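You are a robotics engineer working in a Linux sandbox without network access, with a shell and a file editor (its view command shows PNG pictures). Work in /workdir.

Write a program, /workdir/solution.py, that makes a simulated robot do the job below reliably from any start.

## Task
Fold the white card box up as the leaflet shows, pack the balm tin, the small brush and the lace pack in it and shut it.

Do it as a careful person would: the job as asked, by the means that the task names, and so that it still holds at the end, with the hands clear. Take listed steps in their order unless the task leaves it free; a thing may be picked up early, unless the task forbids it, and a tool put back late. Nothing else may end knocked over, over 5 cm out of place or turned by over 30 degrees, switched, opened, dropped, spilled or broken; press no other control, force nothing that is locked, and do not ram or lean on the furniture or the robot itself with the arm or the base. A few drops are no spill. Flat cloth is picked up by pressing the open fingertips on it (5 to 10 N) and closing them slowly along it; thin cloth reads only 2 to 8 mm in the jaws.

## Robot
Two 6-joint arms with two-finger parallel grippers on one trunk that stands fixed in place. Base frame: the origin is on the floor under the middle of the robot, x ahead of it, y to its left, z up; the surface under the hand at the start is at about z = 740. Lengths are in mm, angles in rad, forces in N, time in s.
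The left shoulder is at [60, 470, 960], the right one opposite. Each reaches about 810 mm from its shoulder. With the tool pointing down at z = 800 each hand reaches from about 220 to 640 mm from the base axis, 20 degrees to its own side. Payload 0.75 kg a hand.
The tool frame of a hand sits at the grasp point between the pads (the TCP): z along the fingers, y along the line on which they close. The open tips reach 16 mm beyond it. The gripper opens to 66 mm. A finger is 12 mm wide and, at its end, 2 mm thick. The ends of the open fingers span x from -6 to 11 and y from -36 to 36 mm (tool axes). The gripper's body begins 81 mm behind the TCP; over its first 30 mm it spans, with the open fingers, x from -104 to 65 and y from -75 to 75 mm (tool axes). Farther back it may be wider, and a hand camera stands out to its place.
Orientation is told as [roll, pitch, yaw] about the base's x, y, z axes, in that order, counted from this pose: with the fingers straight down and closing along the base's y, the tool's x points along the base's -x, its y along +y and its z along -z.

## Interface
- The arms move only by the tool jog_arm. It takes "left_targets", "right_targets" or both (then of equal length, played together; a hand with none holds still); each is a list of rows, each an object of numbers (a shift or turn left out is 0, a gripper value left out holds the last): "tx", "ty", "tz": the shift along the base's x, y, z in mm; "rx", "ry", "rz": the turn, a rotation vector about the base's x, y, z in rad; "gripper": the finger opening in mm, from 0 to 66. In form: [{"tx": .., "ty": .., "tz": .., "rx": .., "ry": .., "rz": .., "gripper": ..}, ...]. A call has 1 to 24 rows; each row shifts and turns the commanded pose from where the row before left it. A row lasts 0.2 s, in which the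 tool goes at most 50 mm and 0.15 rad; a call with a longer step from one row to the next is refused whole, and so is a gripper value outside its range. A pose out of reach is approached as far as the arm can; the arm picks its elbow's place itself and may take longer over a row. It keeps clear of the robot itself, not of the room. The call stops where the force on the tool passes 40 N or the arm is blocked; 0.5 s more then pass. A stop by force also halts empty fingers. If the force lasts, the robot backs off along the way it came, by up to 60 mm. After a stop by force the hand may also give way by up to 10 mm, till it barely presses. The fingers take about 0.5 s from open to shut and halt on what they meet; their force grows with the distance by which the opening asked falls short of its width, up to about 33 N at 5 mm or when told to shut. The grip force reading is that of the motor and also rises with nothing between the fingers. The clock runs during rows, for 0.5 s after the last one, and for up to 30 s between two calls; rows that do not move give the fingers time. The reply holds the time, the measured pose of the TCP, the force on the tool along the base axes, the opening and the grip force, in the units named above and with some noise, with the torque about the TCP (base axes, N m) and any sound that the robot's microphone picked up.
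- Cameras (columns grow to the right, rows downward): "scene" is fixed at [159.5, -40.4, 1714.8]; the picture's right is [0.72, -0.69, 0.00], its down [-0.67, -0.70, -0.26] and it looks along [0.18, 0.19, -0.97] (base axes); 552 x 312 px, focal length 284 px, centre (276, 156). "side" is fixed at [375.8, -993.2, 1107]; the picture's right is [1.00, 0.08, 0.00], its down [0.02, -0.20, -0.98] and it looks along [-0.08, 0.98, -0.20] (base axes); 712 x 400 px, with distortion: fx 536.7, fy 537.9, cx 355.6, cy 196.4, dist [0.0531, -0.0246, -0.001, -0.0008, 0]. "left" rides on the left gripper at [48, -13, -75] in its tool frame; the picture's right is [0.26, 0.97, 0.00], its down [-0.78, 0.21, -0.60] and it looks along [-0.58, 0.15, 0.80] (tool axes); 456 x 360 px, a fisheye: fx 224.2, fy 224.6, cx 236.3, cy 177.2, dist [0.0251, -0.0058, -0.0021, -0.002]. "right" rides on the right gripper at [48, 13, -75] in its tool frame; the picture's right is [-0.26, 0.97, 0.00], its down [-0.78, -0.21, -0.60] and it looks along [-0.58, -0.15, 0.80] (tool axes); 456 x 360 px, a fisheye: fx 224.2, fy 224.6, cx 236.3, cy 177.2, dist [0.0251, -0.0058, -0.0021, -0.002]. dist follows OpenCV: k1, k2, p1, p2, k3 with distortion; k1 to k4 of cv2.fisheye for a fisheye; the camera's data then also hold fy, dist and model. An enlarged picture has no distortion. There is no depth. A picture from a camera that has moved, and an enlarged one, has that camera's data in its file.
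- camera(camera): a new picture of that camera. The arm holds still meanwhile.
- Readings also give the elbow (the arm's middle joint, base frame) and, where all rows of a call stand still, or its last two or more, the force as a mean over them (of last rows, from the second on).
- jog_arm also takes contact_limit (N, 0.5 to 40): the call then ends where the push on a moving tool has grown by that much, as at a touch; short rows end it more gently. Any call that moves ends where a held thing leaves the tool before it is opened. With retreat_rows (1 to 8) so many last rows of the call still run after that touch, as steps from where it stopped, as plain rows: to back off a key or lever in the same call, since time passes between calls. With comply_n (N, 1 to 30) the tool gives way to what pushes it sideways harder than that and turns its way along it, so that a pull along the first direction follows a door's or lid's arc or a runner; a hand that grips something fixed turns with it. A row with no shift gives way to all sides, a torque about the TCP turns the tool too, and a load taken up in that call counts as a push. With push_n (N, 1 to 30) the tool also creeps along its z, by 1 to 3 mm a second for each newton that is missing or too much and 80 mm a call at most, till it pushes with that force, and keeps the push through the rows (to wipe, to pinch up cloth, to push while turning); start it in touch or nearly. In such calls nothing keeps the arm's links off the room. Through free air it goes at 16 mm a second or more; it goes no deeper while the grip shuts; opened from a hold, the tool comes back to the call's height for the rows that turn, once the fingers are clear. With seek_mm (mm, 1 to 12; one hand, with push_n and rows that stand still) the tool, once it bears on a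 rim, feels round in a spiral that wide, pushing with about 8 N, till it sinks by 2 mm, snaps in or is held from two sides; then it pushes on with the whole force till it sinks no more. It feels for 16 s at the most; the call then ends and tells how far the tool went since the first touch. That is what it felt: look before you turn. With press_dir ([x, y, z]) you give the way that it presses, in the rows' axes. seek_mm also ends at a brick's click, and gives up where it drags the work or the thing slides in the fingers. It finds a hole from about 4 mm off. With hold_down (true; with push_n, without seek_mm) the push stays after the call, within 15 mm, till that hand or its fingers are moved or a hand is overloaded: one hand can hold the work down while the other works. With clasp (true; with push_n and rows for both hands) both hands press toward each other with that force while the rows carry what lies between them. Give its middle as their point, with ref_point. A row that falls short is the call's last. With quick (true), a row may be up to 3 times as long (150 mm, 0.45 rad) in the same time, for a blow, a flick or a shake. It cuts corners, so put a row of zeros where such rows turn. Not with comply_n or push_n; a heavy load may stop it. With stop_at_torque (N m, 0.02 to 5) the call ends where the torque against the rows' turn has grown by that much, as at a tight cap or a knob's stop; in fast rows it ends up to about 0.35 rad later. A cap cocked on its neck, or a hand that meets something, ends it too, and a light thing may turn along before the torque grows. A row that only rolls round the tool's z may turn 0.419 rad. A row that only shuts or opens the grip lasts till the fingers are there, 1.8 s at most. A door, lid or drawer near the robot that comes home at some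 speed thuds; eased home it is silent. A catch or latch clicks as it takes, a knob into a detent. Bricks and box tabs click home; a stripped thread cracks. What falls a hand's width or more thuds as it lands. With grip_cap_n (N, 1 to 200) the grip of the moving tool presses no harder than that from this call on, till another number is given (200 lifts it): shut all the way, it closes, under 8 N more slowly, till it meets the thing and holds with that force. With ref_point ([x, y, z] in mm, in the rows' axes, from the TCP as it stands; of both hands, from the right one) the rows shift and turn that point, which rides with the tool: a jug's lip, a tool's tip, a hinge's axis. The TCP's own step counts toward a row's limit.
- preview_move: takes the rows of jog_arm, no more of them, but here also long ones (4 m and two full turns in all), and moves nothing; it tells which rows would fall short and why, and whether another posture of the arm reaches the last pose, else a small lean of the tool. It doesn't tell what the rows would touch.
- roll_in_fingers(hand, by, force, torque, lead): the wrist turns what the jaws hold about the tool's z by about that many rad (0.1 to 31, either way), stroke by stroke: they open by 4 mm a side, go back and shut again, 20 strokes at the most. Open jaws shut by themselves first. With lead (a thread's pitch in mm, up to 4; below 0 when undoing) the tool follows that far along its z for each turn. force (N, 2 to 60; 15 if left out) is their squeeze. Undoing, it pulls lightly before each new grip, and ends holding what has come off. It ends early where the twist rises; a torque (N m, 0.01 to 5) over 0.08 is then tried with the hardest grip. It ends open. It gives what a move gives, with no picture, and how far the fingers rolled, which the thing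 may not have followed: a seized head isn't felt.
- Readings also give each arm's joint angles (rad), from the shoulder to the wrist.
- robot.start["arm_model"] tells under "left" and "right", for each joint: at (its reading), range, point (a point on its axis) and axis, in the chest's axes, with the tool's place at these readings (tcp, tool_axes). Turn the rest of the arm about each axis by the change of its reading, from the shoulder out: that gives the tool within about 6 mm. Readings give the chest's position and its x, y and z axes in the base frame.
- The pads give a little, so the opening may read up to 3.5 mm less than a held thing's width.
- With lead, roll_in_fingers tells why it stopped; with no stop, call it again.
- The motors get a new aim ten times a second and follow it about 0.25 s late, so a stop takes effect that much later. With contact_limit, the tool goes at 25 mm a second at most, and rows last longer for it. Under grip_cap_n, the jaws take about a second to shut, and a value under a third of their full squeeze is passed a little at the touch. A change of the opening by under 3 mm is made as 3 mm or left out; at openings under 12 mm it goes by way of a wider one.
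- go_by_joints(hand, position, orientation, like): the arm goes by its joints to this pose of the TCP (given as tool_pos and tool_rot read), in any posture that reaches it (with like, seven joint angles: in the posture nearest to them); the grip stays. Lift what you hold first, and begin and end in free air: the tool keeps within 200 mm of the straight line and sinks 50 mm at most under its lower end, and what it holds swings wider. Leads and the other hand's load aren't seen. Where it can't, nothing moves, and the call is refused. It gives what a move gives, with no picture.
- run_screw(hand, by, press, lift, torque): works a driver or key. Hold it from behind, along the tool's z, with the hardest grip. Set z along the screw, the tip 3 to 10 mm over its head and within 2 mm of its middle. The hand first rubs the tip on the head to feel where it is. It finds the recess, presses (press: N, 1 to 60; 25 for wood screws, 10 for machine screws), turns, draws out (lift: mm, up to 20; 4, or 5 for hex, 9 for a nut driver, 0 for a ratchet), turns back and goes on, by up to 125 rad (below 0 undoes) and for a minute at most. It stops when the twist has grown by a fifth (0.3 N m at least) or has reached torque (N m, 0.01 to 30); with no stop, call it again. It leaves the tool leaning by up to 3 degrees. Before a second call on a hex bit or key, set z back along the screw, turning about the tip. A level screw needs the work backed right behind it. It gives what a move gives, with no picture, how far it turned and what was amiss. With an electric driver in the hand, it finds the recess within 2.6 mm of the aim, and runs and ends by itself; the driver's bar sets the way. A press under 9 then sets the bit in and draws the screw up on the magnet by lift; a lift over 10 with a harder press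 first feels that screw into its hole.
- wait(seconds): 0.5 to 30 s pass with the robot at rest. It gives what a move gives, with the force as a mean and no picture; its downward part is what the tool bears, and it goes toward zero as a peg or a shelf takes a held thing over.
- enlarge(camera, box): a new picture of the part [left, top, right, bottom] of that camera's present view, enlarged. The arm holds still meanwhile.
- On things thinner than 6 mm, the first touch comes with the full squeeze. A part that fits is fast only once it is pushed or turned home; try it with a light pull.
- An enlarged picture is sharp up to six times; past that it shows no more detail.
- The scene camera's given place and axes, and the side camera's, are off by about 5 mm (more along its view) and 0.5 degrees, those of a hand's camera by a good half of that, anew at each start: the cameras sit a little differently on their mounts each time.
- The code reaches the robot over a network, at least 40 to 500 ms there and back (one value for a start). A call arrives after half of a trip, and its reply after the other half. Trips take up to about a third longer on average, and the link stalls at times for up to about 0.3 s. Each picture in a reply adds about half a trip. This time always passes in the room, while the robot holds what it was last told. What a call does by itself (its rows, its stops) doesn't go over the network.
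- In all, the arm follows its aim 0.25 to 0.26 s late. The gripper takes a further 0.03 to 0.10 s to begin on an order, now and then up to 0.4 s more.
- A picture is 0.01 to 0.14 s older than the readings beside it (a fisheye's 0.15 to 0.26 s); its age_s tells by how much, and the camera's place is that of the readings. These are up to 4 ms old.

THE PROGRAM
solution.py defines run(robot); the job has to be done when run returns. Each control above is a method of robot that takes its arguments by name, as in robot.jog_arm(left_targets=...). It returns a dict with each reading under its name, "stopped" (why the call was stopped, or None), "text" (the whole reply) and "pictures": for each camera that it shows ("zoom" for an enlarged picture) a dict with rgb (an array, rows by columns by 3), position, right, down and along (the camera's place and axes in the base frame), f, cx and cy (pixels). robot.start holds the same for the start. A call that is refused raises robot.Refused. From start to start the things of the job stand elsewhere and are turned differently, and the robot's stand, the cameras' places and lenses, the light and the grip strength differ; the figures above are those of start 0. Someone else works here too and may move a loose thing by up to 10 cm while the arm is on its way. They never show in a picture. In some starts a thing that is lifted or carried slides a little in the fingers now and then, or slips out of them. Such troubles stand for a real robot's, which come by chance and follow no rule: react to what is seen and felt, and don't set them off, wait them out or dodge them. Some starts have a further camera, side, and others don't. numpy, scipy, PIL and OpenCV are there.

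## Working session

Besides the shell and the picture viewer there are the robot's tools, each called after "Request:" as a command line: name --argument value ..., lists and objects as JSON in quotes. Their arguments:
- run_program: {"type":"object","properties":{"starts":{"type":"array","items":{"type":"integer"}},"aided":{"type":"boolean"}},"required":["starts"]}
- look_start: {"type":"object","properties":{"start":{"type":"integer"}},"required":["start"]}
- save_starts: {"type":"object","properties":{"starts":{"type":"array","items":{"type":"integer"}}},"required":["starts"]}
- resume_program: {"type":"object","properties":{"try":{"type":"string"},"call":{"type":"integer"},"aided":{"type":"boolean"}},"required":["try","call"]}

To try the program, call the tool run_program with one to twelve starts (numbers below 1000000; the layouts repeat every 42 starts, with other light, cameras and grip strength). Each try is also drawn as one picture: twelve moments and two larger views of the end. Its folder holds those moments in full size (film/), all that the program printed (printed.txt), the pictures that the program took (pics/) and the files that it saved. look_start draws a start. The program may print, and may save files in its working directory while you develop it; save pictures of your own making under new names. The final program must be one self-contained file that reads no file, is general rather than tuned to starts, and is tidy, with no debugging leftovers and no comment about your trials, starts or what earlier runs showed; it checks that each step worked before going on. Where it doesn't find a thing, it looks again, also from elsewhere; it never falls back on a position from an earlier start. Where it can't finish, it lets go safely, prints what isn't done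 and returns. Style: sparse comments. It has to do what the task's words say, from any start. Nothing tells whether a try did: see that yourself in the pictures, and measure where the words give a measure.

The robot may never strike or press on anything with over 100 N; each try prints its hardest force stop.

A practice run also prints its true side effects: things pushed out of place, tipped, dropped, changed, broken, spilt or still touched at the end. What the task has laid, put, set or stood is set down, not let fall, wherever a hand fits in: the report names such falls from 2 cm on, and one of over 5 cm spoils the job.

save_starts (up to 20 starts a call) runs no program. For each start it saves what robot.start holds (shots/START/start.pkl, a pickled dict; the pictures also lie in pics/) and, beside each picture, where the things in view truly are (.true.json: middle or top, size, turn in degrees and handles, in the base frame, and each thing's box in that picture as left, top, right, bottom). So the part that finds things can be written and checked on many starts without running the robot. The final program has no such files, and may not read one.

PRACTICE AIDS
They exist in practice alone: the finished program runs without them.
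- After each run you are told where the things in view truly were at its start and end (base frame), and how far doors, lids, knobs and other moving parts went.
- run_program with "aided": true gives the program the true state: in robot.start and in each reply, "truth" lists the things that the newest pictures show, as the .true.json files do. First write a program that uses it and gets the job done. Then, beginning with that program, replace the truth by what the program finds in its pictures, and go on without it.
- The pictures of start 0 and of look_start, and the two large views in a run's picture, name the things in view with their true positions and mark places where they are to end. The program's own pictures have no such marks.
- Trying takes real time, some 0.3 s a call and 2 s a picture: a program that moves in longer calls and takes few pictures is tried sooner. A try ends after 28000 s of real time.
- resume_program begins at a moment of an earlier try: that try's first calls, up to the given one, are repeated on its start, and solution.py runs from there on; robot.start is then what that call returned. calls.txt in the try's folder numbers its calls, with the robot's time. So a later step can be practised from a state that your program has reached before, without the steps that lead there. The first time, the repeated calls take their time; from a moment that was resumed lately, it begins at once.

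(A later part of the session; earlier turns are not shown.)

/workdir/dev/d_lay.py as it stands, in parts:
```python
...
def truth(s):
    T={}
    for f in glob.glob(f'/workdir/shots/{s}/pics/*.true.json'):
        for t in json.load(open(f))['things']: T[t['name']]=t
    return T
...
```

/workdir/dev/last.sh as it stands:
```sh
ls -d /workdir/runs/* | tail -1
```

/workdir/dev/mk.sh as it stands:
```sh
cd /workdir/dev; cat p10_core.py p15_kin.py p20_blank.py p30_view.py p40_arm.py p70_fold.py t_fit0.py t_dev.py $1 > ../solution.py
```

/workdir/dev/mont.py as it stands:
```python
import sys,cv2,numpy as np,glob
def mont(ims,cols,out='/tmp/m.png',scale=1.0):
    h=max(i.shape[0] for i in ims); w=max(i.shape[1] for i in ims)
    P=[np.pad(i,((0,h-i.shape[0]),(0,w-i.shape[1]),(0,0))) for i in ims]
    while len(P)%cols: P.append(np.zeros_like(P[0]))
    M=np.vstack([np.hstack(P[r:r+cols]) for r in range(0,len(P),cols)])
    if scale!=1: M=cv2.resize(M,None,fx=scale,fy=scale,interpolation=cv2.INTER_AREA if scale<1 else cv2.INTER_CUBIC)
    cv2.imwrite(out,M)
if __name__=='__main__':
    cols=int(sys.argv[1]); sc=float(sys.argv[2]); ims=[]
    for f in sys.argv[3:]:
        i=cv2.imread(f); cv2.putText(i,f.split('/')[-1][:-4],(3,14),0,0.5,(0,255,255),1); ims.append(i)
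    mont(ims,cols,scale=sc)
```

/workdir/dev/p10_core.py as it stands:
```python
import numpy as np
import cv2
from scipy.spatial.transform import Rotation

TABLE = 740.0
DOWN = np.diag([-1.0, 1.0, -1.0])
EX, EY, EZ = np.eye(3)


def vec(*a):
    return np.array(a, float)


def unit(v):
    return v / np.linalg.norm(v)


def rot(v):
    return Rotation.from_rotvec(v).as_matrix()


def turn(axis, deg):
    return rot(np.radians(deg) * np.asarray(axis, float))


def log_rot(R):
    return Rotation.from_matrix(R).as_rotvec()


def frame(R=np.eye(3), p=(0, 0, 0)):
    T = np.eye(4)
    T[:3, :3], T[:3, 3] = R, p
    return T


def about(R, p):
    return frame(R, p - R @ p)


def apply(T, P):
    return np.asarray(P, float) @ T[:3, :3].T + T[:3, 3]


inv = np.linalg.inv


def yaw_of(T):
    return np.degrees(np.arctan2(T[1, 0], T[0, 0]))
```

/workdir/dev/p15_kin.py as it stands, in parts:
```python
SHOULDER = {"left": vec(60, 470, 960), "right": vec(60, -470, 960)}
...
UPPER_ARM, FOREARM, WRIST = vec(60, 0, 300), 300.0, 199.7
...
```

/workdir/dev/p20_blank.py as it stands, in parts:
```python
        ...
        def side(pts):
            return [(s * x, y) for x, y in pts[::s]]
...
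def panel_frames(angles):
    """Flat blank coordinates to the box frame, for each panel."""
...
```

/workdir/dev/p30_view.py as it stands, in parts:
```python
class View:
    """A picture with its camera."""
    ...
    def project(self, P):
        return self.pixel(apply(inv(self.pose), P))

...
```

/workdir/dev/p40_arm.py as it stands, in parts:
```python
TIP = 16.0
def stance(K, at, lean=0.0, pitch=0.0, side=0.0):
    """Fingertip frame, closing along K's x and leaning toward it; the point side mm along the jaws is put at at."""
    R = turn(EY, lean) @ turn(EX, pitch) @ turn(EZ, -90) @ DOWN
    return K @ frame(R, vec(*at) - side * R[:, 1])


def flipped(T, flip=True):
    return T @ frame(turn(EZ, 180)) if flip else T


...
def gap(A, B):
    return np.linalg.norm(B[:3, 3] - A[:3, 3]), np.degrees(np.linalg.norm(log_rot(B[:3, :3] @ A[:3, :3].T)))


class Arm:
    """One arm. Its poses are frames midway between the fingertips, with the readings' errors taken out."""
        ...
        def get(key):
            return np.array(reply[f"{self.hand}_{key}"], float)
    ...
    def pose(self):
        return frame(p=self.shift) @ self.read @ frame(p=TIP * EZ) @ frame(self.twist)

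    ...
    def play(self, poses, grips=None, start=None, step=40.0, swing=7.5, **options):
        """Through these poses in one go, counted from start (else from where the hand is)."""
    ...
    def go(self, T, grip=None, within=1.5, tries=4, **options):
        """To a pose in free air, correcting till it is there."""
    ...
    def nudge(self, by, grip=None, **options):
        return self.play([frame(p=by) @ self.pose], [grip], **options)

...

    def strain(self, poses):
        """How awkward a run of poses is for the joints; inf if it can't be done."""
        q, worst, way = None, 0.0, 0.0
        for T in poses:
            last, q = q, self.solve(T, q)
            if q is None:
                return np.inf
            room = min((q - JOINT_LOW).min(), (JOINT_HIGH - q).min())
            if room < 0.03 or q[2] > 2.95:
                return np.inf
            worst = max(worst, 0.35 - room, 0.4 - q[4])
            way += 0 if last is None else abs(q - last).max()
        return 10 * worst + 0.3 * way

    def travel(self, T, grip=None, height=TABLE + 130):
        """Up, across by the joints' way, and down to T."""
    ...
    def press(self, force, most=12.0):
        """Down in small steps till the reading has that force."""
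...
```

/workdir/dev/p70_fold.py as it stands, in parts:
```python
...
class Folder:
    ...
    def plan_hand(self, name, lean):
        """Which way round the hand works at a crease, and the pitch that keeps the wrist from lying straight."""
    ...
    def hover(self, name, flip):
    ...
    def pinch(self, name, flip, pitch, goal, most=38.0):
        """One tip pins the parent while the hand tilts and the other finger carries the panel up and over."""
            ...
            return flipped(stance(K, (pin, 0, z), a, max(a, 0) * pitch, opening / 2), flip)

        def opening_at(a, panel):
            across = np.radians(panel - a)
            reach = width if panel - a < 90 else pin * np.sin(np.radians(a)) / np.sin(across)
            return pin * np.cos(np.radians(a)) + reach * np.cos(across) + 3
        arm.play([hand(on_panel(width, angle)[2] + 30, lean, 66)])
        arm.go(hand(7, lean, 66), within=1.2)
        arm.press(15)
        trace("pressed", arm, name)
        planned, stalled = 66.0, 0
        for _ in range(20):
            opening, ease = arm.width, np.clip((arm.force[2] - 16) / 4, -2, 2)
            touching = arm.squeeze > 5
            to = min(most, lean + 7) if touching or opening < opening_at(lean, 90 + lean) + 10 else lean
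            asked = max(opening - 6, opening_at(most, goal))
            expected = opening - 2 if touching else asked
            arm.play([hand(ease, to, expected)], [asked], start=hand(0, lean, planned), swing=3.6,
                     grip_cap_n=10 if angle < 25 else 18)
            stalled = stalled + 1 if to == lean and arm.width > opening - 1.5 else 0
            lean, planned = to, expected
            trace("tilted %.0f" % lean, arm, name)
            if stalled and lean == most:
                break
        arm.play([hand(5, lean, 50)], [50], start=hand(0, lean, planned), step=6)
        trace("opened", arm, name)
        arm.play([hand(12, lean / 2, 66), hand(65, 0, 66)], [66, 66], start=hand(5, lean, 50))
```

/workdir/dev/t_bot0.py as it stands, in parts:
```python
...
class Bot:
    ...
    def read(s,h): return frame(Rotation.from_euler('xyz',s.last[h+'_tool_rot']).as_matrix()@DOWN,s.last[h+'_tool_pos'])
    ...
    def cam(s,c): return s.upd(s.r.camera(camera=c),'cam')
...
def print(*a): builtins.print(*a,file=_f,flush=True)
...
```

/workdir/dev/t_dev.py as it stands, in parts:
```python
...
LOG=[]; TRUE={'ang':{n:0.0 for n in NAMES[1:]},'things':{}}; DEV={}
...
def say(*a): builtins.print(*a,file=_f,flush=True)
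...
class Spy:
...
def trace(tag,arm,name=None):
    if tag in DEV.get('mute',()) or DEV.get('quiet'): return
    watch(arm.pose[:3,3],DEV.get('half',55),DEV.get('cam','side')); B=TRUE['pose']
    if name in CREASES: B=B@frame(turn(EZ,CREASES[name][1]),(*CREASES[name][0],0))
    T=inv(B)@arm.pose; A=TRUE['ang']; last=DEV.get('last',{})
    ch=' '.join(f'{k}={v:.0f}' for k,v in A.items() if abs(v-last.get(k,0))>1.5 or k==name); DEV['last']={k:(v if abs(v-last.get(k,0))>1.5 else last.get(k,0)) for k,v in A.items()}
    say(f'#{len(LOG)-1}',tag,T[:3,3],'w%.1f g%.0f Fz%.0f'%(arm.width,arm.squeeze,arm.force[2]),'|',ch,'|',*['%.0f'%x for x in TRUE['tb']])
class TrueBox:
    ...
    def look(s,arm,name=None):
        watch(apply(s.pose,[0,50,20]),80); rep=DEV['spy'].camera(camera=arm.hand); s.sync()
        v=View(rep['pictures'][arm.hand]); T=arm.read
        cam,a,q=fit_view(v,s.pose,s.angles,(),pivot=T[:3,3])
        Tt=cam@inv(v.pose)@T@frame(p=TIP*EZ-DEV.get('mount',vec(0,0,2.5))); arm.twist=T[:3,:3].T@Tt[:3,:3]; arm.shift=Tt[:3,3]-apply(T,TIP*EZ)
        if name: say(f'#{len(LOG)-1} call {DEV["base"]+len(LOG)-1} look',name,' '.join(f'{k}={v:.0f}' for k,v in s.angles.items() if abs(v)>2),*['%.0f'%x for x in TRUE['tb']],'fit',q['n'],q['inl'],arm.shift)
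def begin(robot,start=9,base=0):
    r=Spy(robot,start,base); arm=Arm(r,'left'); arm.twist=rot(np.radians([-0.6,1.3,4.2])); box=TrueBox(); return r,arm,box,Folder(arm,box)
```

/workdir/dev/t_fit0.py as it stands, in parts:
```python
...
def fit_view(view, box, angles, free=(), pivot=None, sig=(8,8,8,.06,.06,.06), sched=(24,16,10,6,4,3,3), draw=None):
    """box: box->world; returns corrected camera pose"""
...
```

Request:
resume_program --try "015_start9" --call 116 --aided true

```text
start 9: the program ran to its end; ended at 334 s after 227 calls; force stops 0; side effects: none; picture: runs/024_start9/film.png
truly, at the start (base frame, mm): white card box middle [471.0, 230.0, 741.0], turned 15.0 degrees; balm tin middle [405.0, -40.0, 750.0], turned 173.0 degrees; white card box inside top [471.0, 232.0, 743.0], turned 15.0 degrees; small brush middle [304.0, 63.0, 750.0], turned -100.0 degrees; lace pack middle [547.0, -58.0, 749.0], turned -156.0 degrees; white card box back wall middle [447.0, 323.0, 741.0], turned to -0.0 degrees (shut 90.0, open 0.0); white card box left back ear middle [335.0, 293.0, 741.0], turned to 0.0 degrees (shut 90.0, open 0.0); white card box left side middle [359.0, 200.0, 741.0], turned to 0.0 degrees (shut 90.0, open 0.0); white card box lid middle [423.0, 411.0, 741.0], turned to -0.0 degrees (shut 90.0, open 0.0); white card box left lid wing middle [321.0, 387.0, 741.0], turned to 0.0 degrees (shut 90.0, open 0.0); white card box right back ear middle [559.0, 352.0, 741.0], turned to 0.0 degrees (shut 90.0, open 0.0); white card box front wall middle [496.0, 137.0, 741.0], turned to -0.0 degrees (shut 90.0, open 0.0); white card box left front ear middle [384.0, 106.0, 741.0], turned to -0.0 degrees (shut 90.0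, open 0.0); white card box right side middle [584.0, 260.0, 741.0], turned to 0.0 degrees (shut 90.0, open 0.0); white card box right lid wing middle [525.0, 441.0, 741.0], turned to 0.0 degrees (shut 90.0, open 0.0); white card box wall top middle [503.0, 110.0, 741.0], turned to -0.0 degrees (shut 90.0, open 0.0)
truly, at the end (base frame, mm): white card box middle [429.0, 283.0, 741.0], turned -7.0 degrees; balm tin middle [405.0, -40.0, 750.0], turned 173.0 degrees; white card box inside top [430.0, 284.0, 743.0], turned -7.0 degrees; small brush middle [304.0, 63.0, 750.0], turned -100.0 degrees; lace pack middle [547.0, -58.0, 749.0], turned -156.0 degrees; white card box right side middle [529.0, 271.0, 764.0], turned to 68.5 degrees (shut 90.0, open 0.0); white card box right front ear middle [518.0, 174.0, 764.0], turned to 0.2 degrees (shut 90.0, open 0.0); white card box right back ear middle [540.0, 366.0, 764.0], turned to 0.6 degrees (shut 90.0, open 0.0); white card box front wall middle [418.0, 187.0, 742.0], turned to 0.2 degrees (shut 90.0, open 0.0); white card box back wall middle [440.0, 378.0, 741.0], turned to 0.0 degrees (shut 90.0, open 0.0); white card box wall top middle [415.0, 159.0, 742.0], turned to -0.1 degrees (shut 90.0, open 0.0); white card box inner wall middle [412.0, 132.0, 742.0], turned to -0.0 degrees (shut 90.0, open 0.0); white card box right lid wing middle [556.0, 460.0, 742.0], turned to 0.4 degrees (shut 90.0, open 0.0); white card box left side middle [335.0, 293.0, 766.0], turned to 81.9 degrees (shut 90.0, open 0.0); white card box lid middle [451.0, 469.0, 742.0], turned to -0.0 degrees (shut 90.0, open 0.0); white card box left front ear middle [321.0, 197.0, 765.0], turned to -6.5 degrees (shut 90.0, open 0.0)
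truly, parts that move: white card box back wall turns from 90 (shut) to 0 (open) degrees: -0 at the start, -0 to 0.1 on the way, 0 at the end; white card box left back ear turns from 90 (shut) to 0 (open) degrees: 0 at the start, -6.8 to 0 on the way, -6.8 at the end; white card box left side turns from 90 (shut) to 0 (open) degrees: 0 at the start, 0 to 82.8 on the way, 81.9 at the end; white card box lid turns from 90 (shut) to 0 (open) degrees: -0 at the start, -0.1 to -0 on the way, -0 at the end; white card box left lid wing turns from 90 (shut) to 0 (open) degrees: 0 at the start, 0 to 0 on the way, 0 at the end; white card box right back ear turns from 90 (shut) to 0 (open) degrees: 0 at the start, 0 to 0.8 on the way, 0.6 at the end; white card box front wall turns from 90 (shut) to 0 (open) degrees: -0 at the start, -0 to 0.4 on the way, 0.2 at the end; white card box left front ear turns from 90 (shut) to 0 (open) degrees: -0 at the start, -6.5 to -0 on the way, -6.5 at the end
```

```bash
cd /workdir/dev; cat $(sh last.sh)/out.txt
```

```text
True -0.5
#6 call 122 look sideR sideL=83 fearL=-6 bearL=-7 450 268 742 7 0 fit 152 151 [ 0.5 -0.6 -0.6]
#20 pressed [-21.   -0.2   0.5] w65.4 g0 Fz9 | sideR=0 sideL=83 fearL=-6 bearL=-7 | 450 268 742 7 0
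#22 tilted -4 [-21.7  -0.1   0.3] w59.3 g0 Fz11 | sideR=0 | 450 268 741 7 0
#24 tilted -4 [-20.2  -0.3   0.6] w57.7 g10 Fz10 | sideR=1 | 451 268 741 7 0
#26 tilted 3 [-19.6  -0.7   3.5] w57.5 g9 Fz14 | sideR=8 | 451 268 741 7 0
#28 tilted 10 [-18.4  -1.    6.7] w57.0 g9 Fz17 | sideR=17 | 451 268 741 7 0
#30 tilted 17 [-14.4  -0.3   8.8] w51.2 g0 Fz17 | sideR=3 | 453 268 741 7 0
#32 tilted 17 [-11.2  -0.4   8. ] w44.8 g0 Fz13 | sideR=3 | 455 268 741 7 0
#34 tilted 17 [-8.6 -1.4  6.9] w37.8 g0 Fz14 | sideR=3 | 456 267 741 7 0
#36 tilted 17 [-4.3 -1.7  5.8] w30.6 g0 Fz12 | sideR=3 | 458 267 741 7 0
#38 tilted 17 [-2.2 -1.9  5. ] w25.3 g0 Fz14 | sideR=3 | 458 267 741 7 0
#40 tilted 17 [ 1.2 -1.7  3.6] w17.6 g0 Fz13 | sideR=3 | 459 267 741 7 0
#42 tilted 24 [ 6.1 -2.6  2.8] w11.2 g0 Fz10 | sideR=3 | 460 267 741 7 0
#44 tilted 31 [ 7.7 -3.8  2.1] w9.2 g0 Fz12 | sideR=3 | 460 267 741 7 0
#46 tilted 38 [ 8.5 -4.6  2.3] w9.4 g0 Fz14 | sideR=3 | 460 267 741 7 0
#48 tilted 38 [ 8.6 -4.7  2.2] w9.1 g0 Fz13 | sideR=3 | 460 267 741 7 0
#50 opened [-6.4 -3.3 15.1] w48.6 g0 Fz10 | sideR=3 | 457 267 741 7 0
#55 call 171 look sideR sideR=3 sideL=82 fearL=-6 bearL=-7 449 269 741 6 0 fit 152 150 [ 0.1 -0.8 -1.2]
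#66 pressed [-23.4   0.7  -0.3] w64.6 g0 Fz10 | sideR=3 | 449 269 741 6 0
#68 tilted -4 [-23.8   0.8  -0.3] w59.2 g1 Fz12 | sideR=3 | 450 269 741 6 0
#70 tilted -4 [-21.5   0.3  -0.2] w54.5 g3 Fz12 | sideR=4 | 451 268 741 6 0
#72 tilted -4 [-21.3   0.2   0. ] w54.2 g9 Fz11 | sideR=4 | 451 268 741 6 0
#74 tilted 3 [-21.1  -0.3   2.6] w54.1 g8 Fz16 | sideR=11 | 451 268 741 6 0
#76 tilted 10 [-20.2   0.6   5.9] w53.5 g8 Fz17 | sideR=20 | 451 269 741 6 0
#78 tilted 17 [-19.8   0.2   8.6] w49.3 g4 Fz10 | sideR=27 | 452 269 741 6 0
#80 tilted 17 [-21.4   0.3   8.2] w46.6 g8 Fz12 | sideR=26 | 452 269 741 6 0
#82 tilted 24 [-19.3  -0.3  10. ] w46.6 g9 Fz16 | sideR=33 | 452 269 741 6 0
#84 tilted 31 [-17.1  -1.3  12.4] w45.1 g9 Fz12 | sideR=40 | 452 269 741 6 0
#86 tilted 38 [-15.5  -3.7  13.9] w45.1 g9 Fz14 | sideR=47 | 452 269 741 5 0
#88 tilted 38 [-14.5  -3.8  14. ] w45.1 g9 Fz14 | sideR=47 | 453 269 741 5 0
#90 opened [-16.1  -3.1  14.7] w48.7 g0 Fz8 | sideR=20 | 452 269 741 5 0
#95 call 211 look sideR sideR=20 sideL=82 fearL=-6 bearL=-7 443 272 742 4 0 fit 138 124 [-0.1 -0.8  0.3]
#109 pressed [-19.5   0.2   4.1] w66.0 g1 Fz11 | sideR=20 | 444 271 741 4 0
#111 tilted 2 [-17.2   0.6   4. ] w60.8 g2 Fz14 | sideR=20 | 446 271 741 4 0
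#113 tilted 2 [-16.    0.6   4.5] w59.6 g10 Fz12 | sideR=21 | 447 271 741 4 0
#115 tilted 9 [-15.2   0.4   7.4] w58.4 g8 Fz16 | sideR=30 | 447 271 741 4 0
#117 tilted 16 [-14.4  -0.3  10.5] w53.6 g3 Fz7 | sideR=39 | 448 271 741 4 0
#119 tilted 16 [-17.8  -0.5  10. ] w48.8 g7 Fz11 | sideR=38 | 446 271 741 4 0
#121 tilted 23 [-18.2  -1.6  11.3] w44.3 g5 Fz11 | sideR=44 | 445 271 741 4 0
#123 tilted 23 [-18.   -1.7  11.5] w44.2 g9 Fz10 | sideR=45 | 445 271 741 4 0
#125 tilted 30 [-15.4  -2.9  13.3] w43.8 g8 Fz12 | sideR=53 | 445 271 741 4 0
#127 tilted 37 [-13.   -5.6  14.8] w43.4 g10 Fz14 | sideR=61 | 445 271 741 3 0
#129 tilted 38 [-12.9  -4.5  15. ] w43.4 g9 Fz15 | sideR=62 | 445 272 741 3 0
#131 tilted 38 [-11.9  -4.6  15. ] w43.4 g9 Fz16 | sideR=62 | 446 272 741 3 0
#133 opened [-15.1  -3.6  16.6] w49.0 g0 Fz8 | sideR=32 | 444 272 741 3 0
#138 call 254 look sideR sideR=32 sideL=82 fearL=-6 bearL=-7 434 274 742 2 0 fit 111 108 [ 0.   0.4 -0. ]
#152 pressed [-15.6   1.6   3.5] w66.0 g0 Fz10 | sideR=32 | 434 274 741 2 0
#154 tilted 2 [-13.6   1.8   3.6] w61.3 g1 Fz12 | sideR=32 | 436 274 741 2 0
#156 tilted 2 [-12.5   1.9   3.6] w56.9 g6 Fz13 | sideR=33 | 437 274 741 2 0
#158 tilted 9 [-13.6   1.6   6.1] w52.3 g1 Fz16 | sideR=41 | 435 274 741 2 0
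#160 tilted 9 [-17.6  -0.3   6.2] w46.4 g0 Fz9 | sideR=40 | 431 274 741 1 0
#161 STOP stopped in row 1 (left hand): the held thing left the tool; the commanded pose is now the 
#162 tilted 9 [-19.8   0.2   6.4] w41.0 g3 Fz3 | sideR=39 | 428 275 741 1 0
#164 tilted 9 [-20.3   0.6   7.5] w38.8 g8 Fz4 | sideR=40 | 428 275 741 1 0
#166 tilted 16 [-18.5  -0.9  11.1] w35.6 g10 Fz9 | sideR=50 | 431 277 741 -1 0
#168 tilted 23 [-15.9  -2.5  13.4] w34.6 g13 Fz9 | sideR=60 | 434 279 741 -3 0
#170 tilted 30 [-10.9  -4.1  16.9] w30.2 g7 Fz11 | sideR=72 | 439 279 741 -4 0
#172 tilted 37 [-6.2 -6.8 19. ] w26.4 g10 Fz12 | sideR=84 | 443 277 741 -4 0
#174 tilted 38 [-4.7 -6.6 19.2] w25.6 g15 Fz16 | sideR=86 | 445 277 741 -4 0
#176 tilted 38 [-4.5 -6.7 19.5] w25.0 g16 Fz17 | sideR=87 | 445 277 741 -4 0
#178 opened [-12.2  -7.2  17. ] w49.3 g0 Fz3 | sideR=48 | 437 278 741 -5 0
#183 call 299 look sideR sideR=48 sideL=82 fearL=-6 bearL=-7 432 280 742 -6 0 fit 129 123 [-0.6 -1.4 -0.3]
#197 pressed [-7.2  1.5  2.9] w66.0 g0 Fz8 | sideR=48 | 432 281 741 -6 0
#199 tilted 2 [-4.3  2.3  3.1] w60.1 g2 Fz14 | sideR=48 | 436 279 741 -5 0
#201 tilted 2 [-3.1  2.4  3.2] w54.6 g2 Fz10 | sideR=51 | 437 279 741 -5 0
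#203 tilted 2 [-3.   0.7  3.2] w49.9 g1 Fz11 | sideR=55 | 436 279 741 -6 0
#205 tilted 2 [0.  2.4 3.2] w43.8 g1 Fz11 | sideR=63 | 437 279 741 -5 0
#207 tilted 2 [1.4 0.7 3. ] w38.8 g0 Fz10 | sideR=68 | 437 279 741 -6 0
#209 tilted 9 [4.2 0.2 4.8] w34.0 g1 Fz14 | sideR=81 | 437 279 741 -6 0
#211 tilted 16 [ 8.1 -0.   5.9] w29.2 g0 Fz13 | sideR=93 | 438 279 741 -6 0
#213 tilted 23 [11.2 -0.5  6. ] w23.4 g0 Fz15 | sideR=105 | 438 279 741 -6 0
#215 tilted 30 [14.8 -0.9  6.3] w20.6 g1 Fz12 | sideR=114 | 439 279 741 -6 0
#217 tilted 37 [16.6 -2.7  6.8] w20.4 g0 Fz13 | sideR=120 | 440 278 741 -6 0
#219 tilted 38 [16.8 -2.3  6.7] w20.2 g0 Fz16 | sideR=121 | 441 278 741 -6 0
#221 tilted 38 [16.9 -2.3  6.5] w20.0 g0 Fz13 | sideR=121 | 441 278 741 -6 0
#223 opened [ 6.1 -1.9 16.1] w49.0 g0 Fz9 | sideR=83 | 438 278 741 -6 0
#227 call 343 look sideR sideR=68 sideL=82 fearL=-6 bearL=-7 429 283 741 -7 0 fit 101 99 [-2.1 -0.9  1.3]
```

```bash
cd /workdir/dev; python3 - <<'E'
from d_lay import *
for s in range(40):
    T=truth(s); t=T['white card box']
    r=np.hypot(t['centre'][0]-60,t['centre'][1]+470)
    print(s,[int(v) for v in t['centre'][:2]],int(t['yaw']),'r',int(r),'|',*[[int(v) for v in T[n]['centre'][:2]] if n in T else None for n in ('balm tin','small brush','lace pack')],'| L',[int(v) for v in T['box leaflet']['centre'][:2]],int(T['box leaflet']['yaw']),'side' if glob.glob(f'/workdir/shots/{s}/pics/*side.png') else '')
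E
python3 d_lay.py >/dev/null
```

```text
0 [341, 210] -23 r 735 | [292, -71] [418, -101] [518, 9] | L [677, 257] -88 sideTraceback (most recent call last):
  File "<stdin>", line 5, in <module>
KeyError: 'box leaflet'
```

```bash
cd /workdir/dev; python3 - <<'E'
from d_lay import *
for s in range(40):
    T=truth(s); t=T['white card box']
    r=np.hypot(t['centre'][0]-60,t['centre'][1]+470)
    print(s,*[int(v) for v in t['centre'][:2]],int(t['yaw']),'r',int(r),'|',*['%d,%d'%tuple(T[n]['centre'][:2]) if n in T else None for n in ('balm tin','small brush','lace pack','box leaflet')],'S' if glob.glob(f'/workdir/shots/{s}/pics/*side.png') else '')
E
```

```text
0 341 210 -23 r 735 | 292,-71 418,-101 518,9 677,257 S
1 421 274 -14 r 826 | 288,50 399,11 598,92 None S
2 346 146 -12 r 679 | 515,-39 373,-131 507,-147 None S
3 316 292 9 r 803 | 581,108 306,-41 473,85 638,381 S
4 524 321 3 r 917 | 332,61 492,-10 588,49 None S
5 381 269 -22 r 805 | 326,-22 461,-77 554,-72 None S
6 459 330 29 r 893 | 435,-10 556,62 609,-91 None S
7 449 195 36 r 770 | 445,-172 483,-71 332,-185 None S
8 373 204 13 r 743 | 289,-35 415,-77 523,-78 None S
9 471 230 15 r 811 | 405,-40 304,63 547,-58 None S
10 388 174 35 r 722 | 462,-94 313,-168 619,-117 None S
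11 395 175 20 r 726 | 304,-85 410,-126 602,-130 None S
12 392 300 -7 r 838 | 303,-1 383,-189 504,-46 None S
13 356 211 11 r 742 | 469,-12 361,-49 421,-166 None S
14 318 256 9 r 770 | 324,25 521,-21 411,-73 None S
15 483 199 0 r 791 | 421,-41 523,-121 348,9 None S
16 516 266 1 r 865 | 385,54 316,-48 592,28 None S
17 423 257 28 r 812 | 301,-36 490,-35 605,41 None S
18 349 212 -16 r 740 | 337,-216 417,-40 291,-45 None S
19 358 263 19 r 791 | 285,69 454,-112 383,0 None S
20 336 253 26 r 773 | 291,11 323,-80 455,29 662,234 S
21 453 235 -16 r 807 | 551,-52 408,-178 328,2 None S
22 399 228 27 r 775 | 318,-14 603,-136 491,-19 None S
23 464 240 -7 r 816 | 566,-67 434,-81 497,19 None S
24 411 201 10 r 757 | 316,-35 537,-30 462,-158 None S
25 394 262 27 r 804 | 345,-80 324,-194 443,-40 None S
26 433 271 9 r 829 | 335,2 524,29 412,-7 None S
27 480 230 -10 r 816 | 277,-13 400,-73 467,-194 None S
28 451 220 -35 r 793 | 559,-136 482,-38 373,-112 None S
29 483 239 -4 r 825 | 374,-26 515,-126 501,-20 None S
30 391 187 -25 r 735 | 354,-151 450,-90 599,-55 None S
31 440 354 21 r 907 | 368,51 363,-115 480,-75 None S
32 385 196 -24 r 741 | 291,-48 389,-66 560,-17 722,287 S
33 520 335 7 r 927 | 362,137 402,-18 507,-107 None S
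34 335 204 -20 r 727 | 424,-105 305,-75 527,34 None S
35 339 240 -21 r 762 | 305,-4 554,97 372,-131 None S
36 480 229 8 r 815 | 312,34 377,-82 483,-42 None S
37 425 215 5 r 776 | 532,-47 493,-184 380,-41 None S
38 436 226 2 r 791 | 368,-154 303,-9 463,-92 None S
39 460 256 24 r 828 | 326,55 576,-1 337,-70 None S
```

```bash
cd /workdir/dev; python3 - <<'E'
import cv2,pickle,numpy as np
from mont import mont
ims=[]
for s in (2,11):
    P=pickle.load(open(f'/workdir/shots/{s}/start.pkl','rb'))['pictures']
    ims+=[np.ascontiguousarray(P[c]['rgb'][:,:,::-1]) for c in ('scene','side')]
mont(ims,2)
E
```

```text
(no output)
```

View /tmp/m.png

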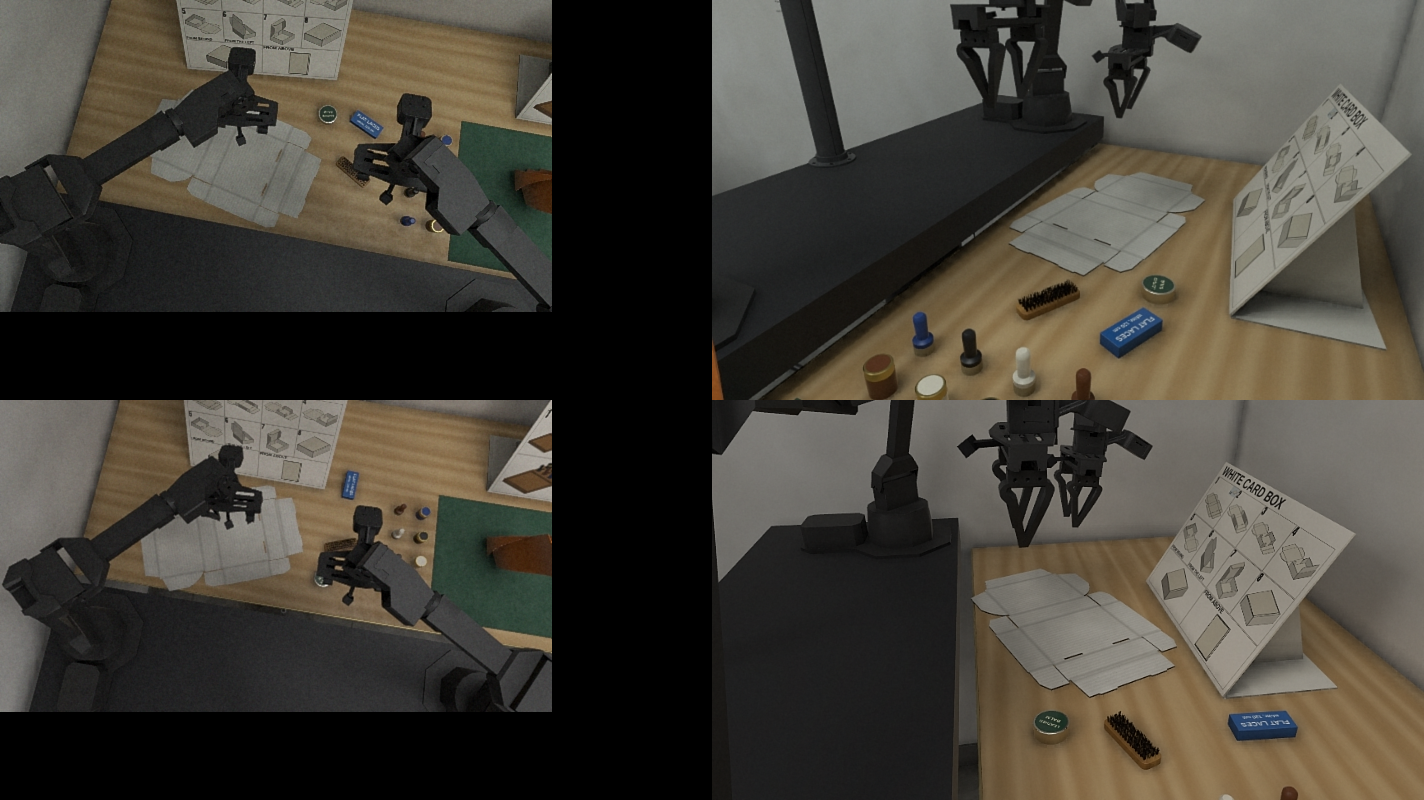

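```bash
cd /workdir/dev; cat > d_grip.py <<'E'
exec(open('p10_core.py').read()+open('p30_view.py').read())
import pickle,sys
from mont import mont
ims=[]
BOX=[((-22,22),(-75,75),(-125,-81)),((-104,-45),(-28,28),(-135,-81)),((35,65),(-28,2),(-100,-65)),((-32,32),(-35,35),(-215,-125))]
for s,c,h in ((11,'side','left'),(2,'side','left'),(2,'scene','right'),(11,'scene','right')):
    S=pickle.load(open(f'/workdir/shots/{s}/start.pkl','rb')); v=View(S['pictures'][c])
    T=frame(Rotation.from_euler('xyz',S[h+'_tool_rot']).as_matrix()@DOWN,S[h+'_tool_pos'])
    u=v.project(apply(T,[-15,0,-80])); k=4; R=75
    M=np.array([[k,0,-k*(u[0]-R)],[0,k,-k*(u[1]-R)]]); im=cv2.warpAffine(v.rgb[:,:,::-1],M,(2*R*k,2*R*k),flags=cv2.INTER_CUBIC); im=(255*(im/255.)**0.55).astype(np.uint8)
    px=lambda P:tuple(np.round(M[:,:2]@v.project(apply(T,P))+M[:,2]).astype(int))
    for b in BOX:
        b=list(b)
        if h=='right' and b[1]==(-28,2): b[1]=(-2,28)
        for a in range(3):
            for i in (0,1):
                for j in (0,1):
                    p=np.zeros(3); p[(a+1)%3]=b[(a+1)%3][i]; p[(a+2)%3]=b[(a+2)%3][j]; q=p.copy(); p[a],q[a]=b[a]
                    cv2.line(im,px(p),px(q),(0,0,255),1)
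    for y in (-34,34): cv2.circle(im,px([0,y,16]),3,(0,255,0),-1)
    ims.append(im)
mont(ims,4,scale=0.62)
E
python3 d_grip.py
```

```text
(no output)
```

View /tmp/m.png

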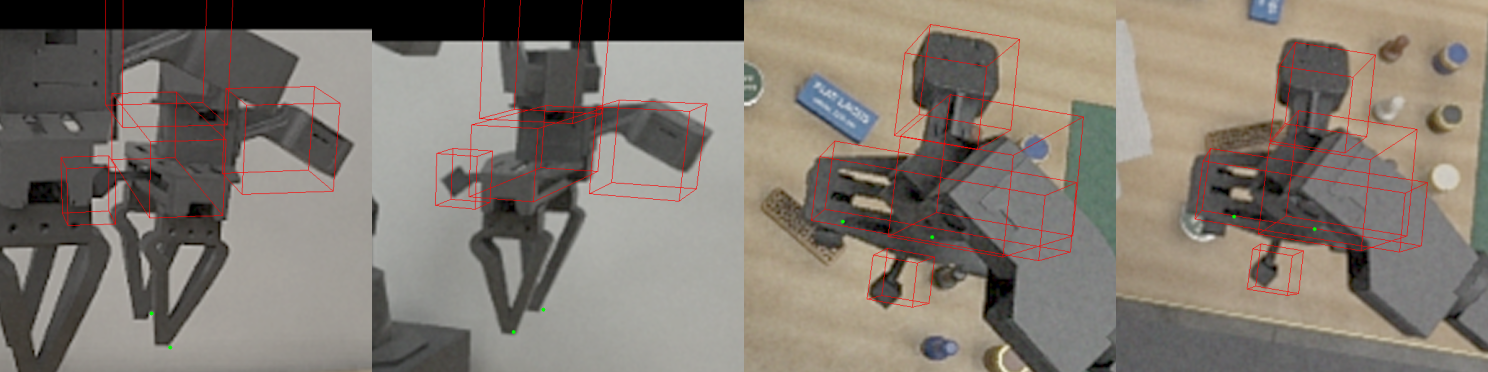

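```bash
cd /workdir/dev; python3 - <<'E'
s=open('p40_arm.py').read()
s=s.replace('''    def strain(self, poses):''','''    def tipped(self, T, span=580.0):
        """T, leant toward the shoulder about its fingertips as far as the reach asks for."""
        out = T[:3, 3] - SHOULDER[self.hand]
        axis = unit(np.cross(out, EZ))
        for angle in range(0, 50, 2):
            leant = about(turn(axis, angle), T[:3, 3]) @ T
            if np.linalg.norm(apply(leant, -(WRIST + TIP) * EZ) - SHOULDER[self.hand]) < span:
                break
        return leant

    def strain(self, poses):''')
open('p40_arm.py','w').write(s)
s=open('p70_fold.py').read()
s=s.replace("arm.press(15)\n","arm.press(17)\n").replace("(arm.force[2] - 16) / 4","(arm.force[2] - 18) / 4")
s=s.replace('''            expected = opening - 2 if touching else asked
''','''            sliding = opening < opening_at(lean, 55 + lean)
            expected = opening - 2 if touching and not sliding else asked
''').replace("grip_cap_n=10 if angle < 25 else 18","grip_cap_n=18 if sliding else 9").replace("np.cos(across) + 3","np.cos(across) + 1")
s=s.replace("arm.play([hand(5, lean, 50)], [50], start=hand(0, lean, planned), step=6)","arm.play([hand(7, lean, planned), hand(7, lean, 50)], [None, 50], start=hand(0, lean, planned), step=6)").replace("start=hand(5, lean, 50)","start=hand(7, lean, 50)")
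s=s.rstrip()+'''

    def ear(self, name, flip, goal=152.0):
        """Sweeps an ear round its crease with the shut fingers."""
        arm, box = self.arm, self.box
        s, back = (1 if name[-1] == "R" else -1), (1 if name[0] == "b" else -1)
        F = box.pose @ panel_frames(box.angles)["side" + name[-1]]

        def hand(angle, lift=0.0):
            a = np.radians(angle)
            at = apply(F, (s * 122, back * (68.2 + 42 * np.cos(a)), 42 * np.sin(a))) + lift * EZ
            return arm.tipped(flipped(stance(frame(box.pose[:3, :3], at), (0, 0, 0), 0, -10), flip))
        first = box.angles[name] - 32
        arm.travel(hand(first, 35), 0, TABLE + 90)
        arm.go(hand(first), within=2.5)
        trace("beside", arm, name)
        for a, b in zip(*[np.linspace(first, goal - 17, 5)[k:] for k in (0, 1)]):
            arm.play([hand(x) for x in np.linspace(a, b, 5)[1:]])
            trace("swept", arm, name)
        arm.play([hand(x) for x in np.linspace(goal - 25, 62, 6)] + [hand(62, 45)])


def hold(arm, T, grip=0, force=18):
    arm.travel(frame(p=60 * EZ) @ T, grip, TABLE + 110)
    arm.go(frame(p=7 * EZ) @ T, within=2)
    return arm.press(force, 18)


'''
open('p70_fold.py','w').write(s)
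s=open('t_dev.py').read()
s=s.replace("Tt=cam@inv(v.pose)@T@frame(p=TIP*EZ-DEV.get('mount',vec(0,0,2.5)))","Tt=cam@inv(v.pose)@T@frame(p=TIP*EZ-DEV.get('mount',{}).get(arm.hand,vec(0,0,0)))")
s=s.replace("cam,a,q=fit_view(v,s.pose,s.angles,(),pivot=T[:3,3])","v0=v.pose.copy(); v.pose=arm.pose@frame(p=-TIP*EZ)@inv(T)@v0\n        cam,a,q=fit_view(v,s.pose,s.angles,(),pivot=T[:3,3]); v.pose=v0")
s=s.replace("'fit',q['n'],q['inl'],arm.shift)","'fit',q['n'],q['inl'],arm.shift,np.degrees(log_rot(arm.twist)))")
s=s[:s.index('def begin')]+'''def begin(robot,start,base=0):
    r=Spy(robot,start,base); L,R=Arm(r,'left'),Arm(r,'right'); box=TrueBox()
    for a in (L,R): a.twist=rot(np.radians(TW.get((start,a.hand),[0,0,0])))
    return r,L,R,box
TW={(9,'left'):[-0.6,1.3,4.2]}
def mark(tag): say('MARK',tag,'call',DEV['base']+len(LOG)-1)
'''
open('t_dev.py','w').write(s)
E
cat > e20.py <<'E'
def run(robot):
    r,L,R,box=begin(robot,2)
    T=flipped(stance(box.pose,(0,0,110)),True); say(L.strain([T]),L.strain([flipped(T)]))
    L.travel(T,40); box.look(L,'L'); box.look(L,'L')
    goal=frame(turn(EZ,-3),(385,118,741.5))
    for k in range(3):
        T=flipped(stance(box.pose,(0,0,1.5)),True)
        L.go(frame(p=7*EZ)@T,66,within=2); L.press(16,16); trace('pressed',L)
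        A=L.pose; B=goal@inv(box.pose)@A
        L.play([B],step=8,swing=2); L.nudge(40*EZ); trace('dragged',L); box.look(L,'L')
        if gap(box.pose,goal)[0]<6 and gap(box.pose,goal)[1]<3: break
    L.travel(flipped(stance(box.pose,(0,80,110)),True))
    K=box.pose@frame(turn(EZ,90))
    T=stance(K,(-160,0,70),-15); say(R.strain([T]),R.strain([flipped(T)]))
    R.travel(T,0); box.look(R,'R'); box.look(R,'R')
    hold(R,stance(K,(-162,0,1.5),-15)); trace('held',R); mark('held')
    DEV['mute']=['pressed','opened']+['tilted %d'%k for k in range(-5,38)]
    F=Folder(L,box)
    for name,goal in (('sideL',145),('sideR',145)):
        flip,pitch=F.plan_hand(name,36); say(flip,pitch)
        for k in range(6):
            F.hover(name,flip)
            if F.angle(name)>75: break
            F.pinch(name,flip,pitch,goal)
    mark('sides')
E
sh mk.sh e20.py
```

```text
(no output)
```

Request:
run_program --starts '[2]' --aided true

```text
start 2: the program ran to its end; ended at 514 s after 502 calls; force stops 2, the hardest at 40 N; side effects: none; picture: runs/025_start2/film.png
truly, at the start (base frame, mm): white card box middle [346.0, 146.0, 741.0], turned -12.0 degrees; balm tin middle [515.0, -39.0, 750.0], turned 98.0 degrees; white card box inside top [346.0, 147.0, 743.0], turned -12.0 degrees; small brush middle [373.0, -131.0, 750.0], turned 59.0 degrees; lace pack middle [507.0, -147.0, 749.0], turned -116.0 degrees; white card box right side middle [459.0, 121.0, 741.0], turned to 0.0 degrees (shut 90.0, open 0.0); white card box back wall middle [367.0, 240.0, 741.0], turned to -0.0 degrees (shut 90.0, open 0.0); white card box right back ear middle [480.0, 214.0, 741.0], turned to 0.0 degrees (shut 90.0, open 0.0); white card box front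 wall middle [325.0, 52.0, 741.0], turned to -0.0 degrees (shut 90.0, open 0.0); white card box right front ear middle [438.0, 25.0, 741.0], turned to -0.0 degrees (shut 90.0, open 0.0); white card box wall top middle [319.0, 24.0, 741.0], turned to -0.0 degrees (shut 90.0, open 0.0); white card box left side middle [233.0, 171.0, 741.0], turned to 0.0 degrees (shut 90.0, open 0.0); white card box left back ear middle [253.0, 264.0, 741.0], turned to 0.0 degrees (shut 90.0, open 0.0); white card box lid middle [386.0, 329.0, 741.0], turned to -0.0 degrees (shut 90.0, open 0.0); white card box inner wall middle [313.0, -2.0, 741.0], turned to -0.0 degrees (shut 90.0, open 0.0); white card box right lid wing middle [490.0, 309.0, 741.0], turned to 0.0 degrees (shut 90.0, open 0.0)
truly, at the end (base frame, mm): white card box middle [446.0, 97.0, 741.0], turned -3.0 degrees; balm tin middle [550.0, -73.0, 750.0], turned 86.0 degrees; white card box inside top [446.0, 99.0, 743.0], turned -3.0 degrees; small brush middle [373.0, -131.0, 750.0], turned 59.0 degrees; lace pack middle [507.0, -147.0, 749.0], turned -116.0 degrees; white card box left front ear middle [328.0, 7.0, 755.0], turned to 0.5 degrees (shut 90.0, open 0.0); white card box inner wall middle [437.0, -54.0, 742.0], turned to -0.0 degrees (shut 90.0, open 0.0); white card box wall top middle [438.0, -27.0, 742.0], turned to -0.1 degrees (shut 90.0, open 0.0); white card box front wall middle [440.0, 1.0, 742.0], turned to 0.1 degrees (shut 90.0, open 0.0); white card box right side middle [561.0, 91.0, 742.0], turned to 0.2 degrees (shut 90.0, open 0.0); white card box right back ear middle [567.0, 186.0, 742.0], turned to 0.4 degrees (shut 90.0, open 0.0); white card box right front ear middle [556.0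, -7.0, 742.0], turned to 0.3 degrees (shut 90.0, open 0.0); white card box left side middle [334.0, 104.0, 755.0], turned to 33.0 degrees (shut 90.0, open 0.0); box leaflet middle [696.0, 170.0, 873.0], turned -84.0 degrees; white card box back wall middle [451.0, 194.0, 742.0], turned to 0.0 degrees (shut 90.0, open 0.0); white card box right lid wing middle [562.0, 281.0, 742.0], turned to 0.1 degrees (shut 90.0, open 0.0)
truly, parts that move: white card box right side turns from 90 (shut) to 0 (open) degrees: 0 at the start, 0 to 0.3 on the way, 0.2 at the end; white card box back wall turns from 90 (shut) to 0 (open) degrees: -0 at the start, -0 to 0.2 on the way, 0 at the end; white card box right back ear turns from 90 (shut) to 0 (open) degrees: 0 at the start, 0 to 0.4 on the way, 0.4 at the end; white card box front wall turns from 90 (shut) to 0 (open) degrees: -0 at the start, -0 to 0.1 on the way, 0.1 at the end; white card box right front ear turns from 90 (shut) to 0 (open) degrees: -0 at the start, -0 to 0.8 on the way, 0.3 at the end; white card box wall top turns from 90 (shut) to 0 (open) degrees: -0 at the start, -0.2 to -0 on the way, -0.1 at the end; white card box left side turns from 90 (shut) to 0 (open) degrees: 0 at the start, 0 to 63.4 on the way, 33 at the end; white card box left back ear turns from 90 (shut) to 0 (open) degrees: 0 at the start, 0 to 0.8 on the way, 0.7 at the end
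```

```bash
cd /workdir/dev; cat $(sh last.sh)/out.txt
```

```text
0.0 0.0
#5 call 5 look L  346 146 741 -12 0 fit 283 281 [-0.4 -2.4  1.7] [ 0.6  0.4 -4.7]
#7 call 7 look L  346 146 741 -12 0 fit 283 280 [-0.4 -2.3  1.7] [ 0.6  0.4 -4.7]
#17 pressed [0.4 0.4 3.3] w65.1 g0 Fz16 |  | 346 145 741 -12 0
#20 dragged [-1.   4.1 19.9] w66.0 g0 Fz-5 |  | 380 120 742 -8 0
#22 call 22 look L  380 120 742 -8 0 fit 227 221 [ 0.6 -2.5  1.2] [ 0.4  0.5 -4.3]
#38 pressed [-1.1  0.2  2.8] w65.3 g0 Fz16 |  | 381 119 741 -8 0
#41 dragged [-5.6  3.5 19.9] w66.0 g0 Fz-4 |  | 382 117 742 -7 0
#43 call 43 look L  382 117 742 -7 0 fit 231 226 [ 0.5 -3.   1.2] [ 0.4  0.4 -4. ]
#56 pressed [0.1 2.1 2.9] w65.3 g0 Fz18 |  | 383 116 741 -7 0
#59 dragged [-4.2  5.4 20.3] w66.0 g0 Fz-6 |  | 383 117 742 -6 0
#61 call 61 look L  383 117 742 -6 0 fit 227 222 [ 0.7 -3.   1.3] [ 0.4  0.4 -4.5]
0.0 0.0
#68 call 68 look R  383 117 742 -6 0 fit 168 167 [ 2.9  2.6 -4.2] [ 1.2 -1.6 -0.8]
#70 call 70 look R  383 117 742 -6 0 fit 167 167 [ 2.8  2.4 -4.7] [ 1.2 -1.6 -0.8]
#89 held [  -0.2 -163.7   -1.3] w0.0 g23 Fz18 |  | 385 120 742 -6 0
MARK held call 89
True 0
#94 call 94 look sideL  385 120 742 -6 0 fit 224 214 [-0.6 -4.2  1.2] [ 0.5  0.4 -4.2]
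#116 tilted 38 [ 0.7 -4.3  6.1] w6.2 g0 Fz15 | sideL=0 | 384 121 741 -6 0
#118 tilted 38 [ 0.7 -4.2  6. ] w6.0 g0 Fz18 | sideL=0 | 384 121 741 -6 0
#119 STOP stopped in row 4 (left hand): the force on the tool passed its limit at 40 N (the readings
#123 call 123 look sideL  394 116 741 -6 0 fit 211 203 [ 0.2 -5.4  1.5] [ 0.3  0.3 -4.6]
#149 tilted 38 [ 4.9 -5.9  5.8] w4.8 g0 Fz18 | sideL=1 | 395 112 741 -7 0
#151 tilted 38 [ 5.  -5.9  5.9] w4.8 g0 Fz17 | sideL=1 | 395 112 741 -7 0
#152 STOP stopped in row 4 (left hand): the force on the tool passed its limit at 40 N (the readings
#156 call 156 look sideL  413 103 741 -7 0 fit 207 197 [-0.3 -2.5  1.1] [ 0.4  0.3 -3.8]
#180 tilted 38 [ 1.8 -4.8  6. ] w6.2 g0 Fz17 | sideL=1 | 416 98 741 -6 0
#182 tilted 38 [ 1.8 -4.8  5.9] w6.0 g0 Fz17 | sideL=1 | 416 98 741 -6 0
#187 call 187 look sideL  424 102 742 -5 0 fit 203 198 [-0.5 -4.4  0.9] [ 0.4  0.3 -4.5]
#214 tilted 38 [ 2.4 -5.4  5.8] w5.5 g0 Fz18 | sideL=1 | 425 97 741 -5 0
#216 tilted 38 [ 2.5 -5.4  5.6] w5.3 g0 Fz20 | sideL=1 | 425 97 741 -5 0
#222 call 222 look sideL  435 99 741 -5 0 fit 209 198 [ 0.1 -3.7  0.9] [ 0.4  0.3 -4.3]
#246 tilted 38 [-18.2  -0.7  18.6] w46.0 g9 Fz16 | sideL=43 | 439 95 741 -4 0
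#248 tilted 38 [-18.1  -0.8  18.6] w46.0 g9 Fz17 | sideL=43 | 439 95 741 -4 0
#253 call 253 look sideL sideL=19 442 97 741 -4 0 fit 207 201 [ 0.5 -4.5  1.4] [ 0.3  0.4 -4.2]
#275 tilted 38 [-9.1 -0.4 19.9] w49.2 g7 Fz20 | sideL=63 | 444 95 741 -4 0
#277 tilted 38 [-9.3 -0.5 19.9] w48.8 g7 Fz20 | sideL=63 | 444 95 741 -4 0
False -0.5
#286 call 286 look sideR sideL=33 446 97 741 -3 0 fit 331 308 [ 1.9 -2.6  0.8] [ 0.   0.3 -4.7]
#290 call 290 look sideR sideL=33 446 97 741 -3 0 fit 324 304 [ 2.1 -2.8  1. ] [ 0.   0.3 -4.7]
#318 tilted 38 [30.  -4.6 44.7] w8.3 g0 Fz2 | sideR=0 sideL=33 | 446 97 741 -3 0
#320 tilted 38 [30.7 -6.1 42.8] w8.3 g0 Fz3 | sideR=0 | 446 97 741 -3 0
#326 call 326 look sideR sideL=33 446 97 741 -3 0 fit 287 277 [ 1.2 -2.2  1.1] [ 0.1  0.3 -4.7]
#354 tilted 38 [25.2 -7.5 35. ] w8.1 g0 Fz3 | sideR=0 | 446 97 741 -3 0
#356 tilted 38 [25.6 -8.5 32.3] w8.1 g0 Fz3 | sideR=0 | 446 97 741 -3 0
#362 call 362 look sideR sideL=33 446 97 741 -3 0 fit 275 267 [ 1.6 -2.6  1. ] [ 0.1  0.3 -4.7]
#390 tilted 38 [19.7 -6.7 32.9] w7.6 g0 Fz2 | sideR=0 | 446 97 741 -3 0
#392 tilted 38 [20.9 -7.1 29.7] w7.6 g0 Fz3 | sideR=0 | 446 97 741 -3 0
#398 call 398 look sideR sideL=33 446 97 741 -3 0 fit 258 247 [ 1.4 -2.4  1.1] [ 0.1  0.3 -4.7]
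#426 tilted 38 [20.5 -6.4 33. ] w7.4 g0 Fz2 | sideR=0 | 446 97 741 -3 0
#428 tilted 38 [20.8 -7.2 31.6] w7.4 g0 Fz3 | sideR=0 | 446 97 741 -3 0
#434 call 434 look sideR sideL=33 446 97 741 -3 0 fit 270 261 [ 1.4 -2.2  1.1] [ 0.1  0.3 -4.7]
#462 tilted 38 [19.  -7.9 31.9] w7.6 g0 Fz3 | sideR=0 | 446 97 741 -3 0
#464 tilted 38 [19.  -9.  29.8] w7.6 g0 Fz3 | sideR=0 | 446 97 741 -3 0
#470 call 470 look sideR sideL=33 446 97 741 -3 0 fit 271 261 [ 1.5 -2.3  1.1] [ 0.1  0.3 -4.7]
#498 tilted 38 [17.9 -6.3 36.9] w8.1 g0 Fz2 | sideR=0 | 446 97 741 -3 0
#500 tilted 38 [17.8 -5.7 36.4] w8.1 g0 Fz2 | sideR=0 | 446 97 741 -3 0
MARK sides call 502
```

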